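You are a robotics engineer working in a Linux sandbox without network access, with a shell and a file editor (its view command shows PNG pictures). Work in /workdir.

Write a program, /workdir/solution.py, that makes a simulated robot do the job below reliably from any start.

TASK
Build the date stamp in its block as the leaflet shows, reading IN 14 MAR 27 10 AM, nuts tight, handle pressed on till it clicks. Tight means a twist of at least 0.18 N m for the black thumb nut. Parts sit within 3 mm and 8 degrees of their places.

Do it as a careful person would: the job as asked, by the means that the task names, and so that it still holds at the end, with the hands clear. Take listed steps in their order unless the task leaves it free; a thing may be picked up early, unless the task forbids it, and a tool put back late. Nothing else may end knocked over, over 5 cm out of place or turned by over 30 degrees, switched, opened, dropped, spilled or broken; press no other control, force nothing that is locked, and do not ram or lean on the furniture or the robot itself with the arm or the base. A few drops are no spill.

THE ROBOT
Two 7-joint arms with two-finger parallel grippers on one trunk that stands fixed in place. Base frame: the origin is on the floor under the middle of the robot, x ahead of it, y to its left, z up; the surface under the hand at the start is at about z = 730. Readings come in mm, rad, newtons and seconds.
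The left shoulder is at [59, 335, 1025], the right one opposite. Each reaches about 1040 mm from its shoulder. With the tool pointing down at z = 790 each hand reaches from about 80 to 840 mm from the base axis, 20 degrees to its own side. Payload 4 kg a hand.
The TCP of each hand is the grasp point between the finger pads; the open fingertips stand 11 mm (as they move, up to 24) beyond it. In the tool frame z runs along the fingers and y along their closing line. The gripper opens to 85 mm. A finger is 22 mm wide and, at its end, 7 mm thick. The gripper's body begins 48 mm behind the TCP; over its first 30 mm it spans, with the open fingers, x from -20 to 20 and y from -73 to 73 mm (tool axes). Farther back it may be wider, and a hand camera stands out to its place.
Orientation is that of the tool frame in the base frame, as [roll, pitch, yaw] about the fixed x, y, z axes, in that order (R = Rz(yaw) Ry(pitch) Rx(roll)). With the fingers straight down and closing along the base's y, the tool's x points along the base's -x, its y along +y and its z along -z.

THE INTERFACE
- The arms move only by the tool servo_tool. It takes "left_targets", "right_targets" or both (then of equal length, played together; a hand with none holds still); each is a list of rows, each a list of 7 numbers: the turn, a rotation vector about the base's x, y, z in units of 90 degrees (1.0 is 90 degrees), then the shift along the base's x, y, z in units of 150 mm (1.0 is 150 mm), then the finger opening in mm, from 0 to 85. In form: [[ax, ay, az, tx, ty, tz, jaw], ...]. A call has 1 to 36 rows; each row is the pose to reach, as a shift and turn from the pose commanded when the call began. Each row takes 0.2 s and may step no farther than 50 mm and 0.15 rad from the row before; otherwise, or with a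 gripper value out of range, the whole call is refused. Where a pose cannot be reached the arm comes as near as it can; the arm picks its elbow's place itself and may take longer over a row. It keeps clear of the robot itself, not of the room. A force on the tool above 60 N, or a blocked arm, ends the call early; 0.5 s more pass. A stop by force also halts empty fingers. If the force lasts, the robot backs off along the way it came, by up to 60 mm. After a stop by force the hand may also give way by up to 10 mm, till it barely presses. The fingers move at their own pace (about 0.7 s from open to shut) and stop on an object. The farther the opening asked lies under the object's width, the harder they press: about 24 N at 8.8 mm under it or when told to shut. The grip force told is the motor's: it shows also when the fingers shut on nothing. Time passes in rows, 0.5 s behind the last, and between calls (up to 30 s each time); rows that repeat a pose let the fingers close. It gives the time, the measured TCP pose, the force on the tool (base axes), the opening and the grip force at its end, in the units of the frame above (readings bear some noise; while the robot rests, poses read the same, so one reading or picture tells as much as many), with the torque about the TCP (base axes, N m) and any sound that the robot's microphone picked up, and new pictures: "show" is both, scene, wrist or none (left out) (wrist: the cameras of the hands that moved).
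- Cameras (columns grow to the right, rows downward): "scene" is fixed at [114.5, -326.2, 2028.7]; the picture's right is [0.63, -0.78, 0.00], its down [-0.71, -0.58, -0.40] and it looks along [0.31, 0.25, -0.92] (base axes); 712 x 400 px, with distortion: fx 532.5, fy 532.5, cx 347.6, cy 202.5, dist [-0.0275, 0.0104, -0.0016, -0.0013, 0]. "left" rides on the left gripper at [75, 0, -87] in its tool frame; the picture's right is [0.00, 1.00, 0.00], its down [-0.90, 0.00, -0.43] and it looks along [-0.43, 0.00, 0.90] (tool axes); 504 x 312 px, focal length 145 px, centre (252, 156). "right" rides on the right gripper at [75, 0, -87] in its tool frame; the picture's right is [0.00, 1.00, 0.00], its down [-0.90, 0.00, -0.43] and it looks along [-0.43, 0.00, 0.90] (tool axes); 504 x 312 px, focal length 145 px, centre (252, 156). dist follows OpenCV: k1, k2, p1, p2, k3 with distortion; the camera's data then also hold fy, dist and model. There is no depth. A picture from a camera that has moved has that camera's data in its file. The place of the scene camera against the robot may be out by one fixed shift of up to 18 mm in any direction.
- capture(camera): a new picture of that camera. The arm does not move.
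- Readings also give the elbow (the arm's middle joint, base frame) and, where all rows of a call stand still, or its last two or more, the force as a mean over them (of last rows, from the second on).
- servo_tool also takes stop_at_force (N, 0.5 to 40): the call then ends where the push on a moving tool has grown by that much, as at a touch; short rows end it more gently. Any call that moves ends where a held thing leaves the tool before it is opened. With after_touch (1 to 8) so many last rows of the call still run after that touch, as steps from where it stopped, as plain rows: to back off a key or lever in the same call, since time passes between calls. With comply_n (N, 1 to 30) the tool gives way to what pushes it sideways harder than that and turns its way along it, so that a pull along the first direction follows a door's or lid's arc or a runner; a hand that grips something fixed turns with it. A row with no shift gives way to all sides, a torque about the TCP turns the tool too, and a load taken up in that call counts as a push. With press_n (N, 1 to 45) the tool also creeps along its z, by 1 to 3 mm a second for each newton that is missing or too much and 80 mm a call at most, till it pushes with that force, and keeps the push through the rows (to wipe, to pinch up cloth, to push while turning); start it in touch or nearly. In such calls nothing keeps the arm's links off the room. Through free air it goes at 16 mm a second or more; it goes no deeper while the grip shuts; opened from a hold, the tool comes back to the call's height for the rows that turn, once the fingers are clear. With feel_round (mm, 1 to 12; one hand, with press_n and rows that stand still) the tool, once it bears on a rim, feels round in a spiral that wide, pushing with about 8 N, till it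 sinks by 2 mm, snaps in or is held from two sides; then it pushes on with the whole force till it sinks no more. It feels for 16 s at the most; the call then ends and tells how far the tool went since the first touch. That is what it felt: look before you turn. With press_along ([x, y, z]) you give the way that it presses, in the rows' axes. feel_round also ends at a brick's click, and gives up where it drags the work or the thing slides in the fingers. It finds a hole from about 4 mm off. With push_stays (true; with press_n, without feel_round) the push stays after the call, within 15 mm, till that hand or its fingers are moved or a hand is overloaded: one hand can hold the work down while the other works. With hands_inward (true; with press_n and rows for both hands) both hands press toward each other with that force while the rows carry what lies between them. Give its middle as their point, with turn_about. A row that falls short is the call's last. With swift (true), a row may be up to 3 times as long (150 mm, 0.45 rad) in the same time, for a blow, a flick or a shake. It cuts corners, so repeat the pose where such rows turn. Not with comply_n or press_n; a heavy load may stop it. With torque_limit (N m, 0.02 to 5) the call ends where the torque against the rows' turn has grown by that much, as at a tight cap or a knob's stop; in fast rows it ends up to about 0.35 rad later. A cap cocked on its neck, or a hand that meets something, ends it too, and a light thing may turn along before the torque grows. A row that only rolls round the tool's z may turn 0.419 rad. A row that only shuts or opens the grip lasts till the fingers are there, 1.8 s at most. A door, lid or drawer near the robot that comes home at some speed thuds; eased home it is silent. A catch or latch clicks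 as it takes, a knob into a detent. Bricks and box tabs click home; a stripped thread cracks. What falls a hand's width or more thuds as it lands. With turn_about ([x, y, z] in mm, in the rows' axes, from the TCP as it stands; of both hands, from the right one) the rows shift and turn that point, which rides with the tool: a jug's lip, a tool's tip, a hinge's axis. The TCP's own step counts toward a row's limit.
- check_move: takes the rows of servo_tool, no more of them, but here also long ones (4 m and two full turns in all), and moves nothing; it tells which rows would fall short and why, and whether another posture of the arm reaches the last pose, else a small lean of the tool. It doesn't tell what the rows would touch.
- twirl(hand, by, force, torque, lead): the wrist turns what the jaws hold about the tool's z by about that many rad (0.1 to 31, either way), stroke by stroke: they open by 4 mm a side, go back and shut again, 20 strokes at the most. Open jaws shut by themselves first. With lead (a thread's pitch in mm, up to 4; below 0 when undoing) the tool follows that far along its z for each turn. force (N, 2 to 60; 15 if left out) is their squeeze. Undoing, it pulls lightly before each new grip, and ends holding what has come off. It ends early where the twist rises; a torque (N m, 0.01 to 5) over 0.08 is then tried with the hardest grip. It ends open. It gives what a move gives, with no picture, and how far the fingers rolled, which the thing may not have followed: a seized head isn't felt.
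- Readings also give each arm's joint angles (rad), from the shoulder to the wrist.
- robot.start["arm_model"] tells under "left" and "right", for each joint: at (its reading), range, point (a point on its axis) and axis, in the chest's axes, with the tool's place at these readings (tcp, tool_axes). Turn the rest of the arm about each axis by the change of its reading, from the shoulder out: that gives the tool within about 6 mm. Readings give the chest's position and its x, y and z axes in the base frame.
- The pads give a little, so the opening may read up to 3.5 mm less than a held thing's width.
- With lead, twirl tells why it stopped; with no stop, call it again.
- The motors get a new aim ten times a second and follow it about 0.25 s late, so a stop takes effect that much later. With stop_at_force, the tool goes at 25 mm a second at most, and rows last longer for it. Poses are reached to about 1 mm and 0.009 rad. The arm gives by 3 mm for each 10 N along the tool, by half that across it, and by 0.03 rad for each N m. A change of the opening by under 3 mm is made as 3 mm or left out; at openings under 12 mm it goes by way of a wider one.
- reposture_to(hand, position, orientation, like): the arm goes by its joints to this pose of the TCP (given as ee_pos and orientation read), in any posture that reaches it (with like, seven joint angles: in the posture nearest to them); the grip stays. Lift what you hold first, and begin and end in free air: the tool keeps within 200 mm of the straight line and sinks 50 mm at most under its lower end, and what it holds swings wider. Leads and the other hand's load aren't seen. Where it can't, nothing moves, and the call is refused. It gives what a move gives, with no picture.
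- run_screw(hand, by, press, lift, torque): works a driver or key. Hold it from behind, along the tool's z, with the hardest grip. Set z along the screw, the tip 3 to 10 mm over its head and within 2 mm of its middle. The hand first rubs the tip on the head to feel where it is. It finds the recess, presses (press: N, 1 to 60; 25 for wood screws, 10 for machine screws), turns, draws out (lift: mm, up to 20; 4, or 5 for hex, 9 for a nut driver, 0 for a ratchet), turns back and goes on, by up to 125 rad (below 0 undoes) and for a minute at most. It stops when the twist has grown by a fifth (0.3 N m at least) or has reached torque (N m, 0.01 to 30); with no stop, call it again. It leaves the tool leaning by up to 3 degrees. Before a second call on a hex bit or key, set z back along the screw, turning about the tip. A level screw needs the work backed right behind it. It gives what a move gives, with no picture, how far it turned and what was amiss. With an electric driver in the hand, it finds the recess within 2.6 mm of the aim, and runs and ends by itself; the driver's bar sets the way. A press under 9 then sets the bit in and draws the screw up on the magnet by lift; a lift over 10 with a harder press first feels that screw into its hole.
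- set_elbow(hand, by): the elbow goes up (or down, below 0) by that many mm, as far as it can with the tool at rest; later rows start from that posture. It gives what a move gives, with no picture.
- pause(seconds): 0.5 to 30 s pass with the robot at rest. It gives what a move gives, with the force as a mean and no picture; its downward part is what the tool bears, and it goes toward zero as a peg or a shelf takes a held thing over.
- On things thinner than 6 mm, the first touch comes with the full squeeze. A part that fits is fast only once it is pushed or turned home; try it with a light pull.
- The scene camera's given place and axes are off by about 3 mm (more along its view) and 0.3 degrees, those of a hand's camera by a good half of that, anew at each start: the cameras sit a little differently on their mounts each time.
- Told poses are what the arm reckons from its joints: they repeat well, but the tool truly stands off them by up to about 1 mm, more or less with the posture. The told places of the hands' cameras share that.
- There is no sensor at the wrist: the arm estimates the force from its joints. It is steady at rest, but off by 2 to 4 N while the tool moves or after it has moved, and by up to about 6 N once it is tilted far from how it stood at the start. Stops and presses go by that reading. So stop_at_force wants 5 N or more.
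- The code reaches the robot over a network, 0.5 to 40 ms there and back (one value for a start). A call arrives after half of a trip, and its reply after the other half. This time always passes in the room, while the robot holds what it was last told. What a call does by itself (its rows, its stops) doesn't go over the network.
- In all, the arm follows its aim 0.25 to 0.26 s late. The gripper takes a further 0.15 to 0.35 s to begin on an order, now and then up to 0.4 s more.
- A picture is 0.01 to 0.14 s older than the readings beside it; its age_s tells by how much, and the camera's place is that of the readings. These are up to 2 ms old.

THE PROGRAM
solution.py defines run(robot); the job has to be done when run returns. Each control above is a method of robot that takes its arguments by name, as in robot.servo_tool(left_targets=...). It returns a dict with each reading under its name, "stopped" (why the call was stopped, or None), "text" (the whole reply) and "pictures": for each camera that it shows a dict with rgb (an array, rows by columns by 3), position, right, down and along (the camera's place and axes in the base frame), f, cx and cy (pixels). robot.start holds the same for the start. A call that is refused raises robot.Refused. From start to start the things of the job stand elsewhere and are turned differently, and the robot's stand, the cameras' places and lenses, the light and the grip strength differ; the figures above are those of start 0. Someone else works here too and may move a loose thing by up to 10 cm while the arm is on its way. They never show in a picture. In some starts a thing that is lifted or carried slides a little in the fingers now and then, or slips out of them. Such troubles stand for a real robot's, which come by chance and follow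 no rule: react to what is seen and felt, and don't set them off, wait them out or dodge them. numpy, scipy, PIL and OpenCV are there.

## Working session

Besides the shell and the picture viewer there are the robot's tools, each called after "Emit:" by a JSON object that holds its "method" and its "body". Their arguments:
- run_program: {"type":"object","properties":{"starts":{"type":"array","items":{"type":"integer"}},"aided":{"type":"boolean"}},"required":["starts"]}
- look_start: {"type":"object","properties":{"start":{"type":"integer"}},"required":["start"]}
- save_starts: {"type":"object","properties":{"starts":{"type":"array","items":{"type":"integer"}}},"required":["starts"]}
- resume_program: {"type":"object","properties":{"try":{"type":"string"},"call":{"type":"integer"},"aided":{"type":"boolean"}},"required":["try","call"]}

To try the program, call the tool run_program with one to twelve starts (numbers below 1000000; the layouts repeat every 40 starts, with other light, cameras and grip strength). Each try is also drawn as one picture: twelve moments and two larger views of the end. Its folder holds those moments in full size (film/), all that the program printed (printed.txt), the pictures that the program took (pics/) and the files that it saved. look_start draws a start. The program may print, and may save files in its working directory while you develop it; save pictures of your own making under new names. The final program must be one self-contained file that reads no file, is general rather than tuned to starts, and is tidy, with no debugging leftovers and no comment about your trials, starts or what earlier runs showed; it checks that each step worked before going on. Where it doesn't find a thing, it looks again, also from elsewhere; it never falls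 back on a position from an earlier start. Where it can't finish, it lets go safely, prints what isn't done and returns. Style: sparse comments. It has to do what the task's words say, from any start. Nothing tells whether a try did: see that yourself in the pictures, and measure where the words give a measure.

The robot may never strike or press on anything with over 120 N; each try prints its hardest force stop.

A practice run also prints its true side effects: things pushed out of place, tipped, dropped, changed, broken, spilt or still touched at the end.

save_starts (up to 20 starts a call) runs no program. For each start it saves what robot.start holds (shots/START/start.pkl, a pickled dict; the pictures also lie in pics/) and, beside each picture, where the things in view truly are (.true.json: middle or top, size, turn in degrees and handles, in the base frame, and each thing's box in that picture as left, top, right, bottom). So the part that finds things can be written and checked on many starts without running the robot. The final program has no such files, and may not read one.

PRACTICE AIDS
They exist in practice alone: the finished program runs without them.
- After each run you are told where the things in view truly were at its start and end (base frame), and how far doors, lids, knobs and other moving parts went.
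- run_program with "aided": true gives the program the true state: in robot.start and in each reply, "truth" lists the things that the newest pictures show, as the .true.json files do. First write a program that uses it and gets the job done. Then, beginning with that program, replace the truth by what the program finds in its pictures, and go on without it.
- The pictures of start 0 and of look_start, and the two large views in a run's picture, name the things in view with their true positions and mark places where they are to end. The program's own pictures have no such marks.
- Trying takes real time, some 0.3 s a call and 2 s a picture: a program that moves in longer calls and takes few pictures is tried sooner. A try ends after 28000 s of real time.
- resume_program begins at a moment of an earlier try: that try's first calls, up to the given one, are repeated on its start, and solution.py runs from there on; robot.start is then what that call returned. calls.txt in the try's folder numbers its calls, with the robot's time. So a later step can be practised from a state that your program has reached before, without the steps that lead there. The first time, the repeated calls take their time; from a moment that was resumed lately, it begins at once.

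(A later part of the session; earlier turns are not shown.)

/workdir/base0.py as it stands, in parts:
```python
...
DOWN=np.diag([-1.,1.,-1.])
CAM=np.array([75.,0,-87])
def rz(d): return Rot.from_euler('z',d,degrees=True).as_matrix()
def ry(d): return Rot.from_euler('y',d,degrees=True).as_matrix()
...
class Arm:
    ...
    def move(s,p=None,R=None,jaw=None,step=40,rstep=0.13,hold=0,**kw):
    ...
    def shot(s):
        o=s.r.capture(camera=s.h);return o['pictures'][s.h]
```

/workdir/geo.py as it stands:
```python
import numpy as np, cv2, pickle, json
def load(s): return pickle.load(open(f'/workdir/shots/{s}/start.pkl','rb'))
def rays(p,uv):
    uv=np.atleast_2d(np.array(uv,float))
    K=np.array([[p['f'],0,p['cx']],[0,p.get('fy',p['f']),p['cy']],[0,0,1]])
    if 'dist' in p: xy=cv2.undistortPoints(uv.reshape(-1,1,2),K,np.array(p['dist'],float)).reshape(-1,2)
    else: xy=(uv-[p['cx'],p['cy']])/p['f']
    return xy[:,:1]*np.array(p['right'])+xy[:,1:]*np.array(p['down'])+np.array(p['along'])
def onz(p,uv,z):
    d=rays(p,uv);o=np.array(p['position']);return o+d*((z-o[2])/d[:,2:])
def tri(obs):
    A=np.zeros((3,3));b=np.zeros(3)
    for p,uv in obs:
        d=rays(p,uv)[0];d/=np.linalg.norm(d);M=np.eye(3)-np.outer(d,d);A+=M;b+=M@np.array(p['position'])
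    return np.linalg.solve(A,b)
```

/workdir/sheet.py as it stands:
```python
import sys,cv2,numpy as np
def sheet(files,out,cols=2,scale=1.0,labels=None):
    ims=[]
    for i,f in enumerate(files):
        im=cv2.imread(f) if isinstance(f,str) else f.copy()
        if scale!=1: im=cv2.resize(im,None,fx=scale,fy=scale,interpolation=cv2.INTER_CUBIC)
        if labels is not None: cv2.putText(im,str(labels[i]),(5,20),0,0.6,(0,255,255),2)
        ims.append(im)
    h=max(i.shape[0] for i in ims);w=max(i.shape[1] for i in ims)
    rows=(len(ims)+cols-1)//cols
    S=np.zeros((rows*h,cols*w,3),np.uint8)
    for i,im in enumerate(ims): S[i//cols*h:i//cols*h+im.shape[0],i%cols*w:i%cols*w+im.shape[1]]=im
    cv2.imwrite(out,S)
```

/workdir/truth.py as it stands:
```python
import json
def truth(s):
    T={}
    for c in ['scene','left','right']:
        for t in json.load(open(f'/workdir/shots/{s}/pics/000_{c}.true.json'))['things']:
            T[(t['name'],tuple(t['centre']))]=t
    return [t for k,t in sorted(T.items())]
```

View /workdir/v/a.png

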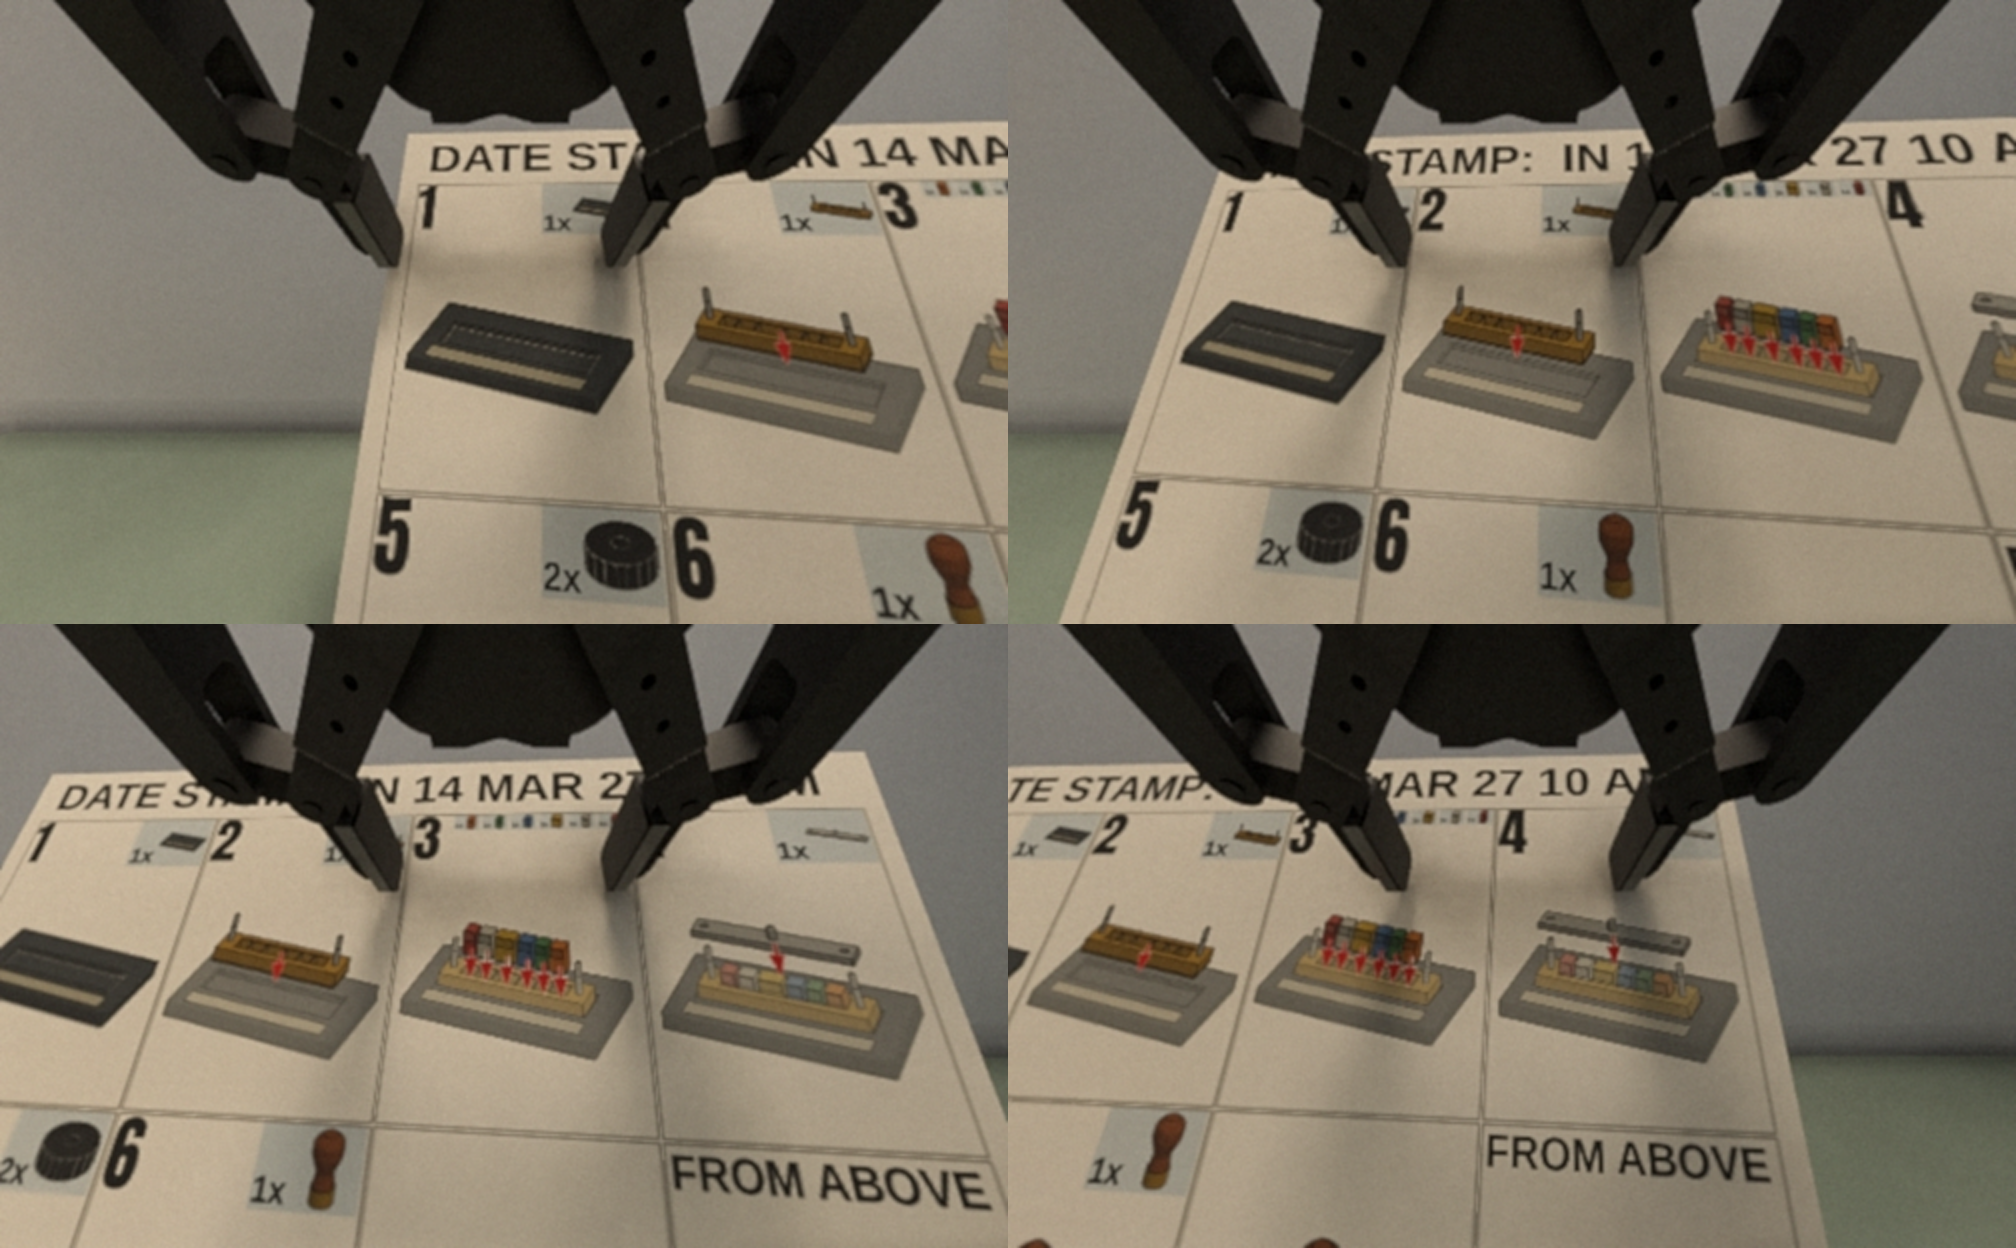

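```bash
cd /workdir; python3 -c "
from sheet import *
import pickle
P=pickle.load(open('runs/004_start0/leaf.pkl','rb'))
ims=[p['rgb'][::-1,::-1,::-1][110:270,150:360].copy() for p in P]
sheet([ims[7],ims[6],ims[5],ims[4]],'v/b.png',2,3)
"
```

```text
(no output)
```

View /workdir/v/b.png

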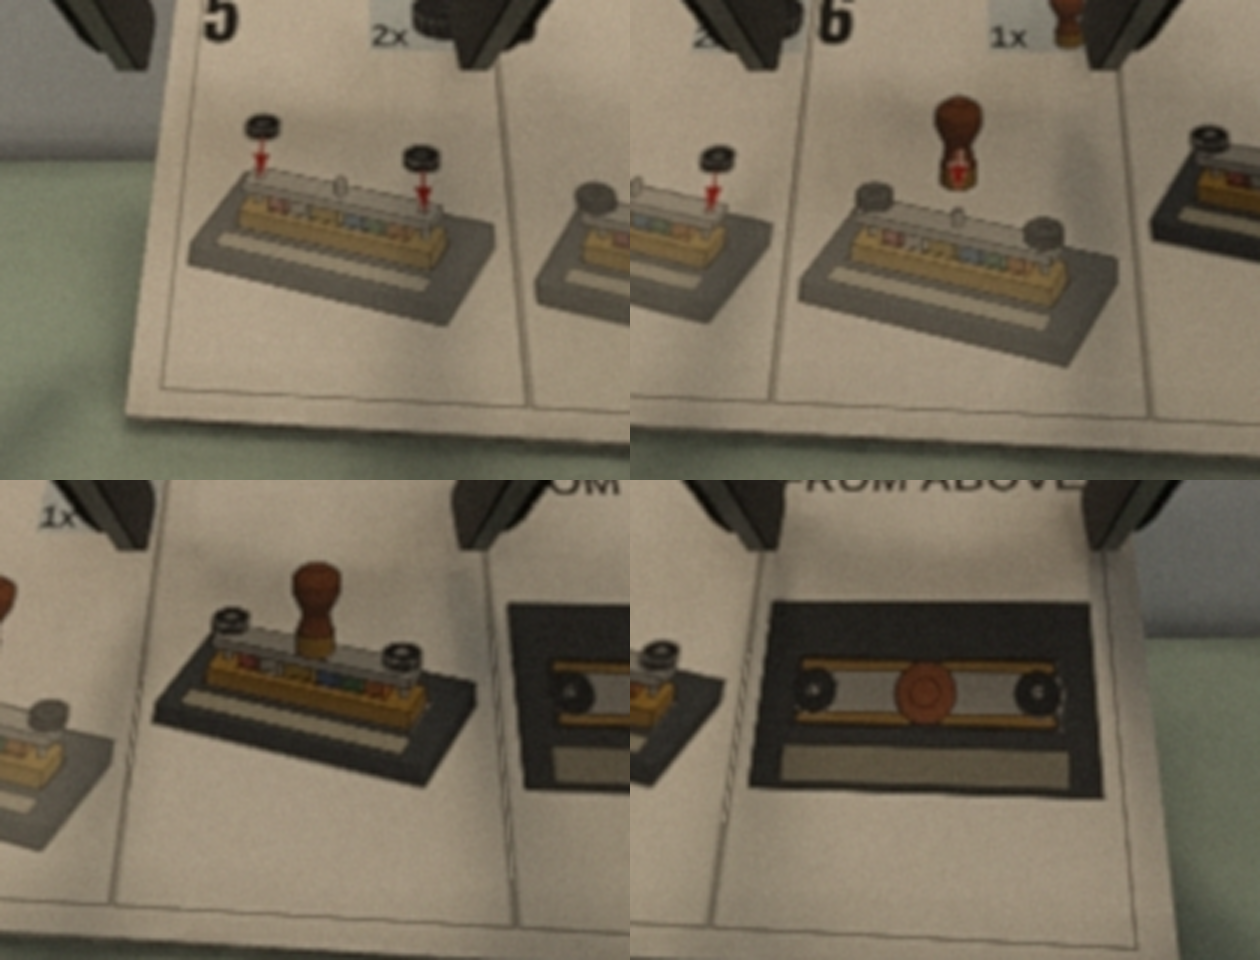

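```bash
cd /workdir; cat base0.py > solution.py; cat >> solution.py <<'E'
def run(robot):
    L=Arm(robot,'left');Rr=Arm(robot,'right')
    pics={}
    def view(A,name,cam,yaw,tilt=0):
        R=rz(yaw)@ry(-tilt)@DOWN
        p=np.array(cam,float)-R@CAM
        if A.p[2]<850: A.move(A.p+[0,0,850-A.p[2]])
        A.move([p[0],p[1],max(850,p[2])],R);o=A.move(p,R)
        print(name,p,A.p,o['stopped'],A.q)
        pics[name]=A.shot()
    view(Rr,'head_top',[597,-292,905],23)
    view(Rr,'head_top2',[597-0.39*45,-292+0.92*45,905],23)
    view(Rr,'head_top3',[597+0.39*45,-292-0.92*45,905],23)
    view(Rr,'head_side',[597-0.92*80,-292-0.39*80,870],23,20)
    view(Rr,'bar_top',[645,-271,880],23)
    view(Rr,'nut_top',[510,-283,900],0)
    view(Rr,'hdl_top',[516,-385,890],-30)
    view(Rr,'hdl_end',[516-0.92*85,-385-0.39*85,830],23,20)
    view(Rr,'nut2',[680,-376,845],-30)
    view(Rr,'blk_top',[584,-51,880],8)
    view(Rr,'blk_side',[500,-61,860],8)
    Rr.move([450,-400,1000],DOWN)
    view(L,'case_top',[600,190,890],0)
    view(L,'case_top2',[570,260,885],0)
    view(L,'case_top3',[630,170,885],0)
    view(L,'y_top',[508,245,885],0)
    view(L,'b_top',[504,172,885],0)
    view(L,'b_side',[430,172,835],0)
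    view(L,'y_side',[430,245,835],0)
    view(L,'r_top',[587,320,840],30)
    view(L,'w_top',[695,82,840],-30)
    view(L,'b_end',[504,100,835],90)
    view(L,'b_end2',[504,240,880],-90)
    pickle.dump(pics,open('pics.pkl','wb'))
E
```

```text
(no output)
```

Emit:
{"method": "run_program", "body": {"starts": [0]}}

```text
start 0: the program ran to its end; ended at 92 s after 87 calls; force stops 0; side effects: none; picture: runs/005_start0/film.png
truly, at the start (base frame, mm): setting block middle [584.0, -51.0, 740.0], turned -82.0 degrees; stamp head middle [597.0, -292.0, 771.0], turned -67.0 degrees; red type slug middle [587.0, 320.0, 736.0], turned -154.0 degrees; yellow type slug middle [508.0, 245.0, 740.0], turned -63.0 degrees; blue type slug middle [504.0, 172.0, 738.0], turned -99.0 degrees; green type slug middle [545.0, 287.0, 753.0], turned -39.0 degrees; orange type slug middle [605.0, 165.0, 753.0], turned -18.0 degrees; clamp bar middle [652.0, -268.0, 756.0], turned -67.0 degrees; black thumb nut middle [517.0, -283.0, 744.0], turned 43.0 degrees; black thumb nut middle [687.0, -376.0, 736.0], turned 95.0 degrees; stamp handle middle [516.0, -385.0, 751.0], turned -157.0 degrees; yellow type slug middle [575.0, 262.0, 753.0], turned -90.0 degrees; orange type slug middle [575.0, 190.0, 753.0], turned -90.0 degrees; white type slug middle [639.0, 226.0, 753.0], turned -90.0 degrees; type case middle [607.0, 190.0, 739.0], turned -90.0 degrees; green type slug middle [639.0, 154.0, 753.0], turned -90.0 degrees
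truly, at the end (base frame, mm): setting block middle [584.0, -51.0, 740.0], turned -82.0 degrees; stamp head middle [597.0, -292.0, 771.0], turned -67.0 degrees; red type slug middle [587.0, 320.0, 736.0], turned -154.0 degrees; white type slug middle [695.0, 82.0, 738.0], turned -143.0 degrees; yellow type slug middle [508.0, 245.0, 740.0], turned -63.0 degrees; blue type slug middle [504.0, 172.0, 738.0], turned -99.0 degrees; green type slug middle [545.0, 287.0, 753.0], turned -39.0 degrees; orange type slug middle [605.0, 165.0, 753.0], turned -18.0 degrees; clamp bar middle [652.0, -268.0, 756.0], turned -67.0 degrees; black thumb nut middle [517.0, -283.0, 744.0], turned 43.0 degrees; black thumb nut middle [687.0, -376.0, 736.0], turned 95.0 degrees; stamp handle middle [516.0, -385.0, 751.0], turned -157.0 degrees; orange type slug middle [575.0, 190.0, 753.0], turned -90.0 degrees; yellow type slug middle [575.0, 262.0, 753.0], turned -90.0 degrees; type case middle [607.0, 190.0, 739.0], turned -90.0 degrees; green type slug middle [639.0, 154.0, 753.0], turned -90.0 degrees
head_top [ 666.04 -262.7   818.  ] [ 666.3 -261.7  818.3] None [-0.19  1.03 -0.71  1.14  0.65  1.19  3.04]
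head_top2 [ 648.49 -221.3   818.  ] [ 648.6 -220.5  816.8] None [-0.13  1.02 -0.71  1.19  0.65  1.16  2.96]
head_top3 [ 683.59 -304.1   818.  ] [ 683.9 -304.4  818.3] None [-0.31  1.13 -0.93  1.06  0.85  1.3   3.04]
head_side [ 615.66 -284.04  813.9 ] [ 615.  -283.8  813.5] None [-0.59  0.97 -1.03  1.77  1.21  0.71  2.56]
bar_top [ 714.04 -241.7   793.  ] [ 713.8 -243.1  792.7] None [-0.17  1.25 -0.98  0.87  0.94  1.37  3.01]
nut_top [ 585. -283.  813.] [ 585.3 -283.3  813.3] None [-0.41  0.99 -0.96  1.51  0.87  1.1   2.4 ]
hdl_top [ 580.95 -422.5   803.  ] [ 580.2 -422.6  802.3] None [-0.63  0.97 -0.85  1.51  0.81  1.04  2.19]
hdl_end [ 530.06 -378.99  773.9 ] [ 529.6 -378.9  773.7] None [-0.85  0.93 -0.94  2.05  1.41  0.49  2.52]
nut2 [ 744.95 -413.5   758.  ] [ 744.6 -412.1  757.3] None [-0.33  1.32 -0.82  0.69  0.82  1.34  2.44]
blk_top [658.27 -40.56 793.  ] [658.4 -39.6 793.7] None [ 0.18  1.23 -0.89  0.84  0.85  1.34  2.47]
blk_side [574.27 -50.56 773.  ] [574.  -49.3 772.8] None [ 0.09  1.13 -0.9   1.27  0.9   1.15  2.22]
case_top [675. 190. 803.] [674.8 190.5 803. ] None [-0.02  1.07 -0.59  1.04  0.56  1.18  2.61]
case_top2 [645. 260. 798.] [645.8 260.4 797.5] None [-0.17  0.99 -0.6   1.25  0.57  1.06  2.65]
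case_top3 [705. 170. 798.] [705.4 170.1 798.3] None [ 0.05  1.15 -0.58  0.84  0.55  1.26  2.64]
y_top [583. 245. 798.] [583.5 244.6 797.5] None [-0.17  0.89 -0.6   1.5   0.57  0.94  2.55]
b_top [579. 172. 798.] [579.2 172.4 797.5] None [-0.04  0.91 -0.6   1.46  0.57  0.96  2.43]
b_side [505. 172. 748.] [504.6 171.9 747.6] None [-0.    0.88 -0.54  1.75  0.66  0.7   2.25]
y_side [505. 245. 748.] [505.4 244.9 747.3] None [-0.15  0.85 -0.53  1.82  0.68  0.66  2.36]
r_top [651.95 357.5  753.  ] [651.2 356.9 752.6] None [-0.28  1.03 -0.47  1.27  0.49  0.94  2.34]
w_top [759.95  44.5  753.  ] [743.8  87.7 828.3] None [ 0.29  1.45 -1.73  0.17  1.71  1.72  3.06]
b_end [504. 175. 748.] [504.3 174.2 748.8] None [-0.35  1.48 -1.52  1.75  1.48  1.51  0.18]
b_end2 [504. 165. 793.] [504.  165.5 848.5] None [-0.23  1.63 -2.05  1.68  1.58  2.05  3.06]
```

```bash
cd /workdir; python3 -c "
from sheet import *
import pickle
P=pickle.load(open('runs/005_start0/pics.pkl','rb'))
def im(k,y0=0,y1=200,x0=110,x1=394): return P[k]['rgb'][y0:y1,x0:x1][::-1,::-1,::-1].copy()
ks=['head_top','head_side','bar_top','nut_top','hdl_top','hdl_end']
sheet([im(k) for k in ks],'v/a.png',2,2.6,ks)
ks=['blk_top','blk_side','case_top','case_top2','b_side','y_side']
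sheet([im(k) for k in ks],'v/b.png',2,2.6,ks)
"
```

```text
(no output)
```

View /workdir/v/a.png

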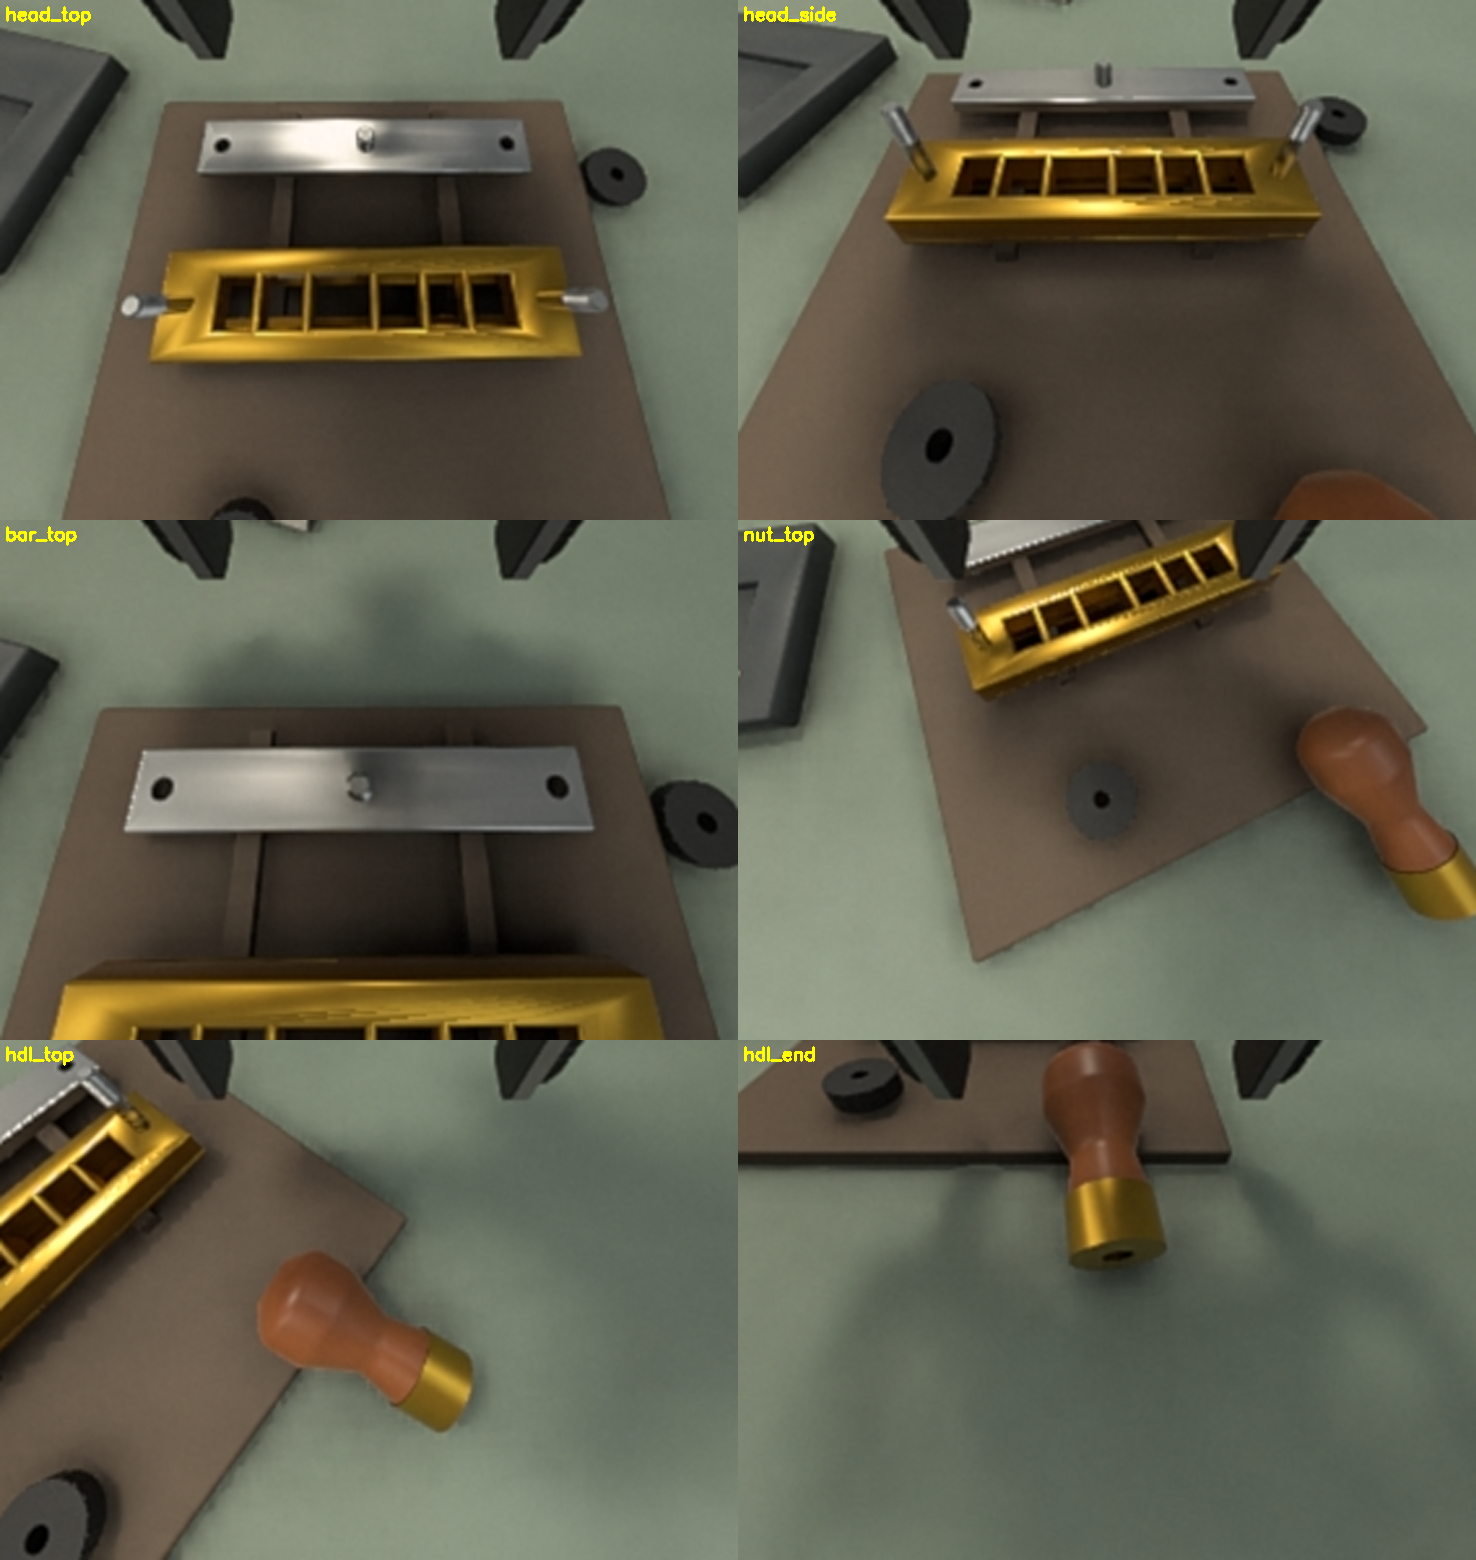

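View /workdir/v/b.png

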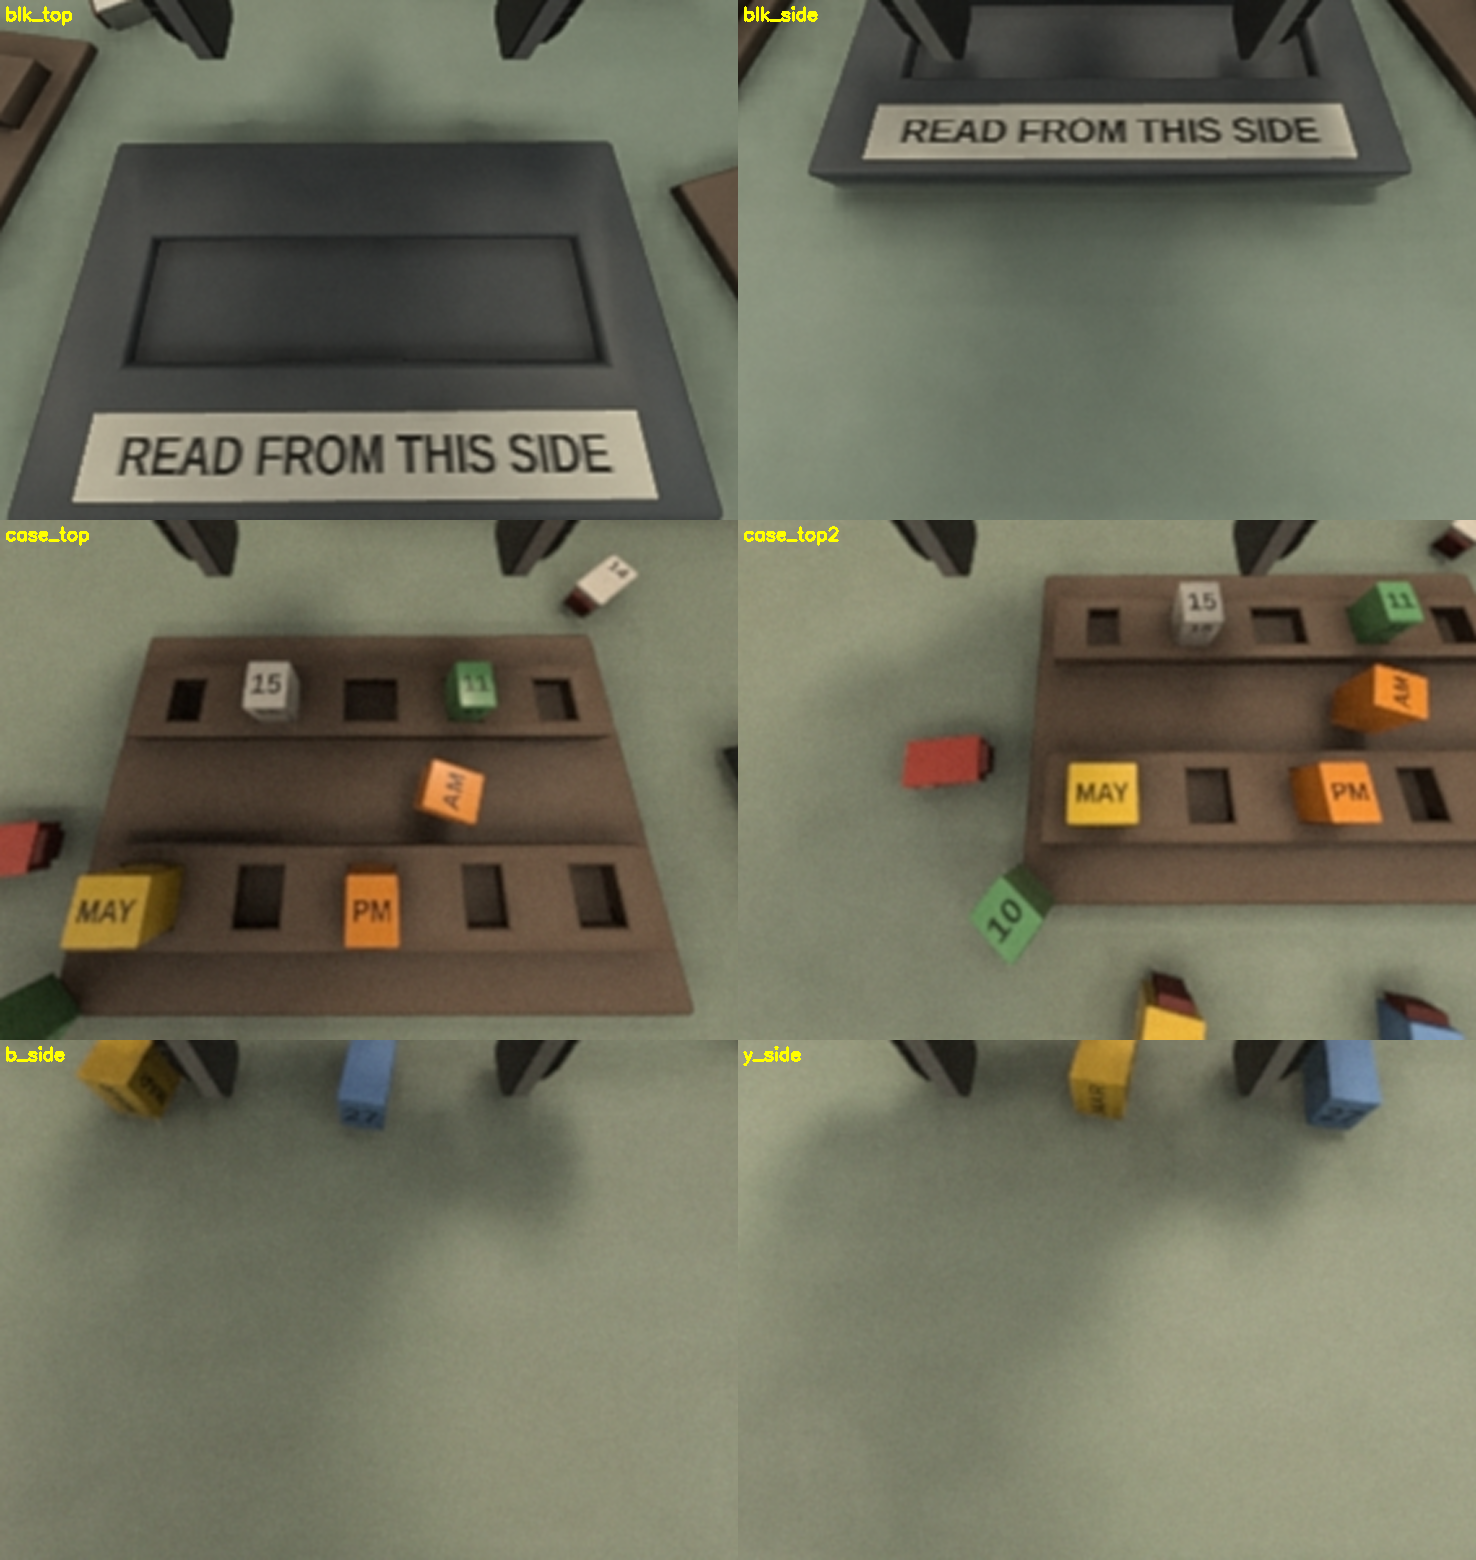

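```bash
cd /workdir; cat >> geo.py <<'E'
def proj(p,X):
    d=np.asarray(X,float)-np.array(p['position'])
    z=d@np.array(p['along']);return np.stack([p['cx']+p['f']*(d@np.array(p['right']))/z,p['cy']+p['f']*(d@np.array(p['down']))/z],-1)
def rect(p,o,ex,ey,xr,yr,s=6,grid=10):
    xs=np.arange(xr[0],xr[1],1/s);ys=np.arange(yr[1],yr[0],-1/s)
    X=np.array(o,float)+xs[None,:,None]*np.array(ex,float)+ys[:,None,None]*np.array(ey,float)
    uv=proj(p,X).astype(np.float32)-0.5
    im=cv2.remap(p['rgb'][:,:,::-1].copy(),uv[...,0],uv[...,1],cv2.INTER_CUBIC)
    if grid:
        for x in range(int(np.ceil(xr[0]/grid))*grid,int(xr[1]),grid):
            c=int(round((x-xr[0])*s));cv2.line(im,(c,0),(c,8),(0,255,255),1);cv2.putText(im,str(x),(c-8,20),0,0.35,(0,255,255),1)
        for y in range(int(np.ceil(yr[0]/grid))*grid,int(yr[1]),grid):
            c=int(round((yr[1]-y)*s));cv2.line(im,(0,c),(8,c),(0,255,255),1);cv2.putText(im,str(y),(10,c+4),0,0.35,(0,255,255),1)
    return im
def ax(yaw):
    a=np.radians(yaw);return np.array([np.cos(a),np.sin(a),0]),np.array([-np.sin(a),np.cos(a),0])
E
python3 - <<'E'
from geo import *
from sheet import sheet
P=pickle.load(open('runs/005_start0/pics.pkl','rb'))
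ex,ey=ax(-67)
ims=[rect(P[k],[597,-292,z],ex,ey,(-85,85),(-24,24),8) for k,z in (('head_top2',766),('head_top3',766),('head_side',766))]
ims+=[rect(P['bar_top'],[652,-268,754],ex,ey,(-85,85),(-24,24),8)]
sheet(ims,'v/a.png',1)
E
```

```text
(no output)
```

View /workdir/v/a.png

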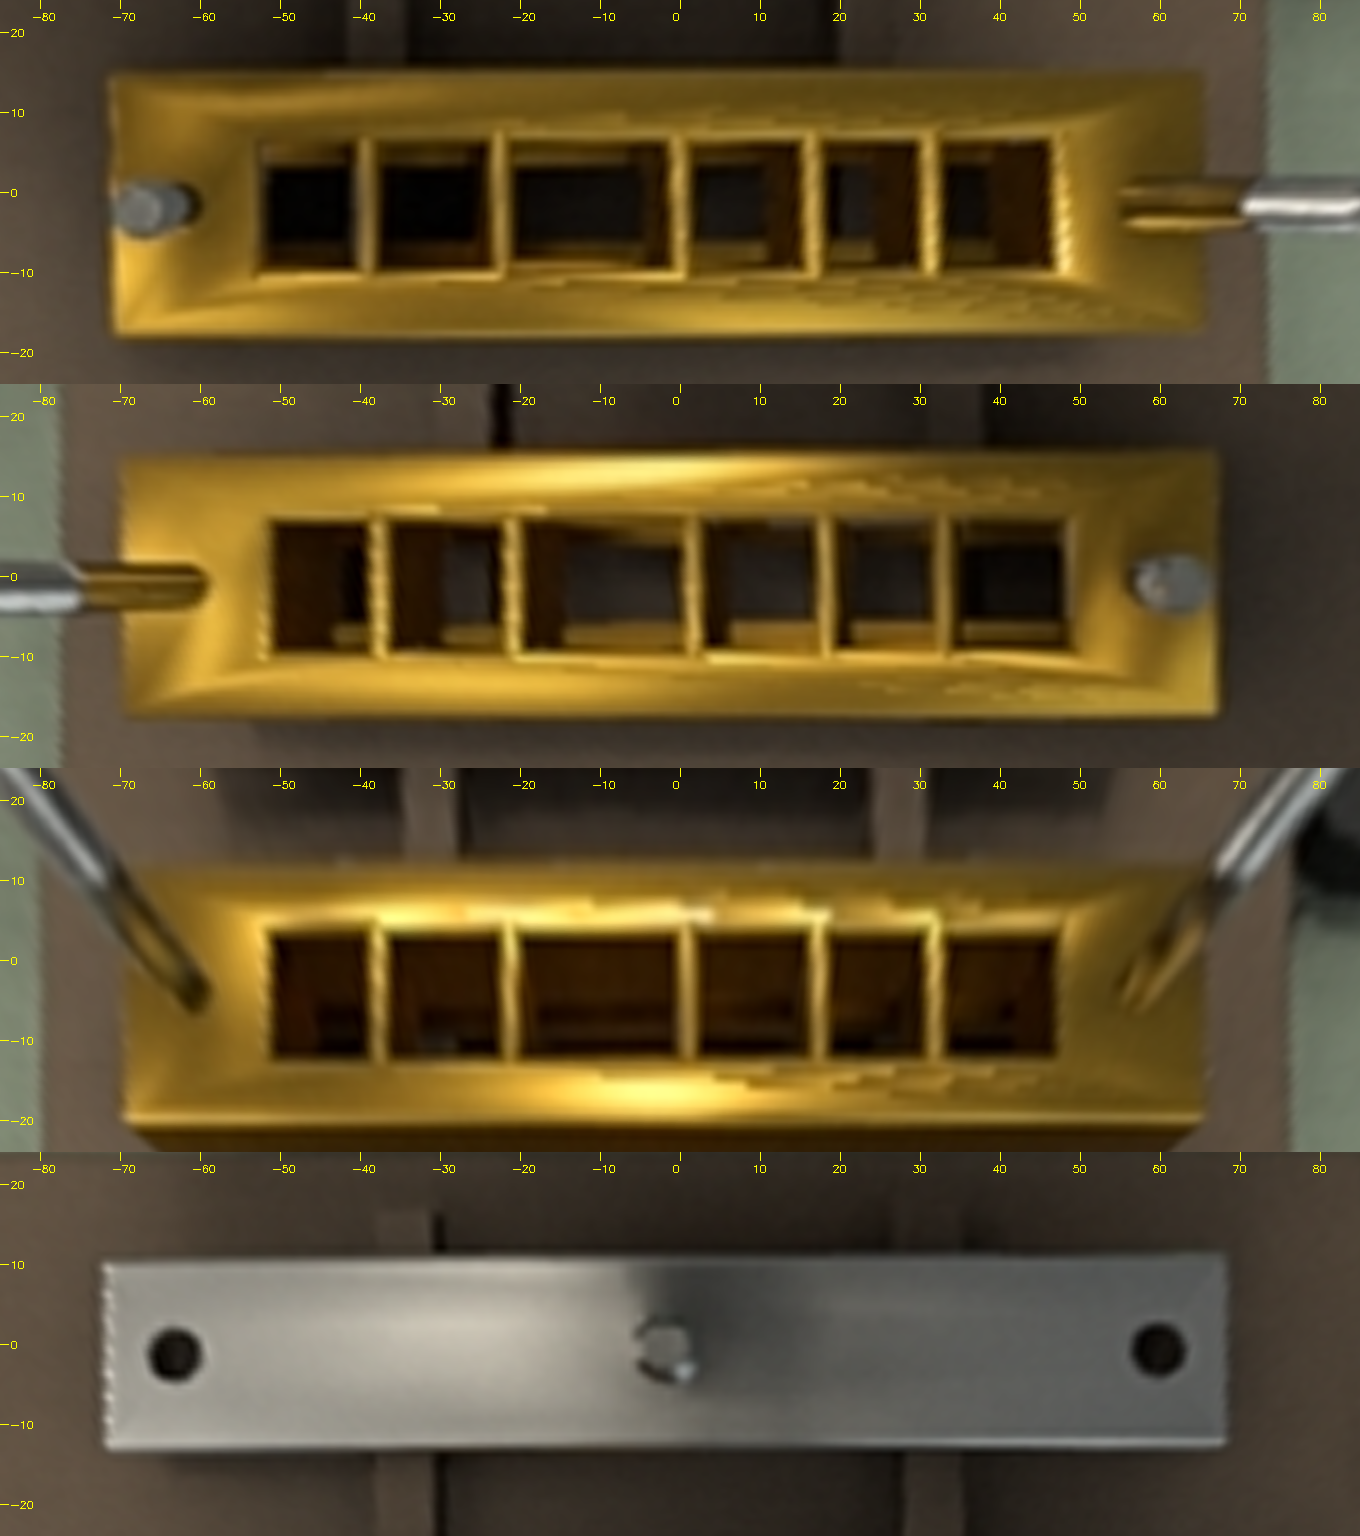

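```bash
cd /workdir
python3 - <<'E'
from geo import *
from sheet import sheet
from truth import truth
for s in range(40):
    T=truth(s);b=[t for t in T if t['name']=='setting block'][0]
    ex,ey=ax(b['yaw']);c=np.array(b['centre'])
    o=[]
    for x in (-61.5,-45,0,45,61.5):
        p=c+x*ex;o.append("%d/%d"%(np.hypot(p[0]-59,p[1]-335),np.hypot(p[0]-59,p[1]+335)))
    m=max(min(map(int,a.split('/'))) for a in o)
    if m>690: print(s,b['centre'],b['yaw'],o,m)
far=[]
for s in range(40):
    for t in truth(s):
        p=t['centre'];d=min(np.hypot(p[0]-59,p[1]-335),np.hypot(p[0]-59,p[1]+335))
        if d>725 and 'leaf' not in t['name']: far.append((int(d),s,t['name'],p,t['tilt']))
for f in sorted(far): print(f)
P=pickle.load(open('runs/005_start0/pics.pkl','rb'))
def crop(k,X,r=24,s=7):
    u,v=proj(P[k],X).astype(int);im=cv2.copyMakeBorder(P[k]['rgb'][:,:,::-1],50,50,50,50,0)[v-r+50:v+r+50,u-r+50:u+r+50][::-1,::-1]
    return cv2.resize(im,None,fx=s,fy=s,interpolation=cv2.INTER_CUBIC)
sheet([crop('y_top',[508,245,740]),crop('b_top',[504,172,738]),crop('r_top',[587,320,736]),crop('case_top3',[695,82,738]),crop('b_end',[504,172,738]),crop('b_end',[508,245,740]),crop('y_side',[508,245,740]),crop('y_top',[545,287,753])],'v/a.png',4)
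E
```

```text
1 [689.0, -93.0, 740.0] 83.0 ['791/648', '783/654', '761/674', '742/697', '735/705'] 705
3 [669.0, -119.0, 740.0] 6.0 ['716/587', '727/603', '760/647', '794/690', '806/707'] 707
7 [639.0, -24.0, 740.0] 11.0 ['638/599', '649/615', '682/658', '715/701', '728/717'] 717
9 [662.0, -72.0, 740.0] 36.0 ['708/597', '713/613', '727/657', '744/701', '750/718'] 718
13 [625.0, 30.0, 740.0] 165.0 ['702/716', '686/704', '642/673', '599/644', '583/633'] 702
14 [675.0, -33.0, 740.0] -170.0 ['765/745', '752/729', '717/686', '684/642', '672/627'] 745
15 [707.0, -80.0, 740.0] -177.0 ['820/754', '806/739', '769/696', '733/653', '720/638'] 754
16 [661.0, -35.0, 740.0] 28.0 ['677/611', '684/627', '706/672', '730/717', '739/734'] 734
20 [659.0, -108.0, 740.0] 12.0 ['706/580', '716/597', '745/641', '776/686', '787/702'] 702
24 [616.0, -27.0, 740.0] -153.0 ['697/697', '687/681', '664/636', '642/591', '635/575'] 697
26 [694.0, -64.0, 740.0] -14.0 ['691/642', '707/655', '749/690', '792/726', '808/740'] 740
32 [723.0, -127.0, 740.0] -93.0 ['778/719', '786/712', '808/695', '833/681', '842/676'] 719
35 [661.0, -87.0, 740.0] 16.0 ['698/590', '707/606', '735/651', '764/695', '775/712'] 712
37 [689.0, 25.0, 740.0] -20.0 ['641/687', '657/697', '702/725', '746/755', '763/766'] 763
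(725, 29, 'red type slug', [712.0, 18.0, 753.0], 0)
(726, 6, 'white type slug', [761.0, 146.0, 738.0], 90)
(727, 16, 'clamp bar', [783.0, -268.0, 756.0], 0)
(727, 31, 'yellow type slug', [749.0, 103.0, 740.0], 90)
(727, 38, 'white type slug', [739.0, 76.0, 753.0], 0)
(728, 18, 'blue type slug', [730.0, 52.0, 745.0], 0)
(728, 21, 'blue type slug', [748.0, 99.0, 737.0], 90)
(728, 39, 'red type slug', [707.0, -2.0, 753.0], 0)
(738, 20, 'orange type slug', [718.0, -1.0, 738.0], 90)
(740, 1, 'green type slug', [727.0, 15.0, 738.0], 90)
(744, 39, 'blue type slug', [758.0, -79.0, 738.0], 90)
(747, 15, 'yellow type slug', [770.0, 103.0, 753.0], 0)
(750, 31, 'red type slug', [758.0, 61.0, 736.0], 90)
(751, 11, 'stamp handle', [810.0, -370.0, 745.0], 84)
(757, 3, 'blue type slug', [753.0, 32.0, 738.0], 90)
(760, 32, 'orange type slug', [753.0, -24.0, 745.0], 34)
(765, 26, 'green type slug', [767.0, 45.0, 753.0], 0)
(765, 38, 'clamp bar', [810.0, -484.0, 751.0], 9)
(767, 18, 'green type slug', [752.0, -4.0, 738.0], 90)
(768, 32, 'blue type slug', [793.0, 108.0, 737.0], 90)
(776, 15, 'red type slug', [782.0, 51.0, 745.0], 0)
(778, 39, 'white type slug', [771.0, -19.0, 753.0], 0)
(784, 26, 'orange type slug', [801.0, 80.0, 737.0], 90)
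(784, 38, 'orange type slug', [792.0, -55.0, 737.0], 90)
(785, 9, 'white type slug', [801.0, 77.0, 738.0], 90)
(785, 16, 'yellow type slug', [801.0, 78.0, 738.0], 90)
```

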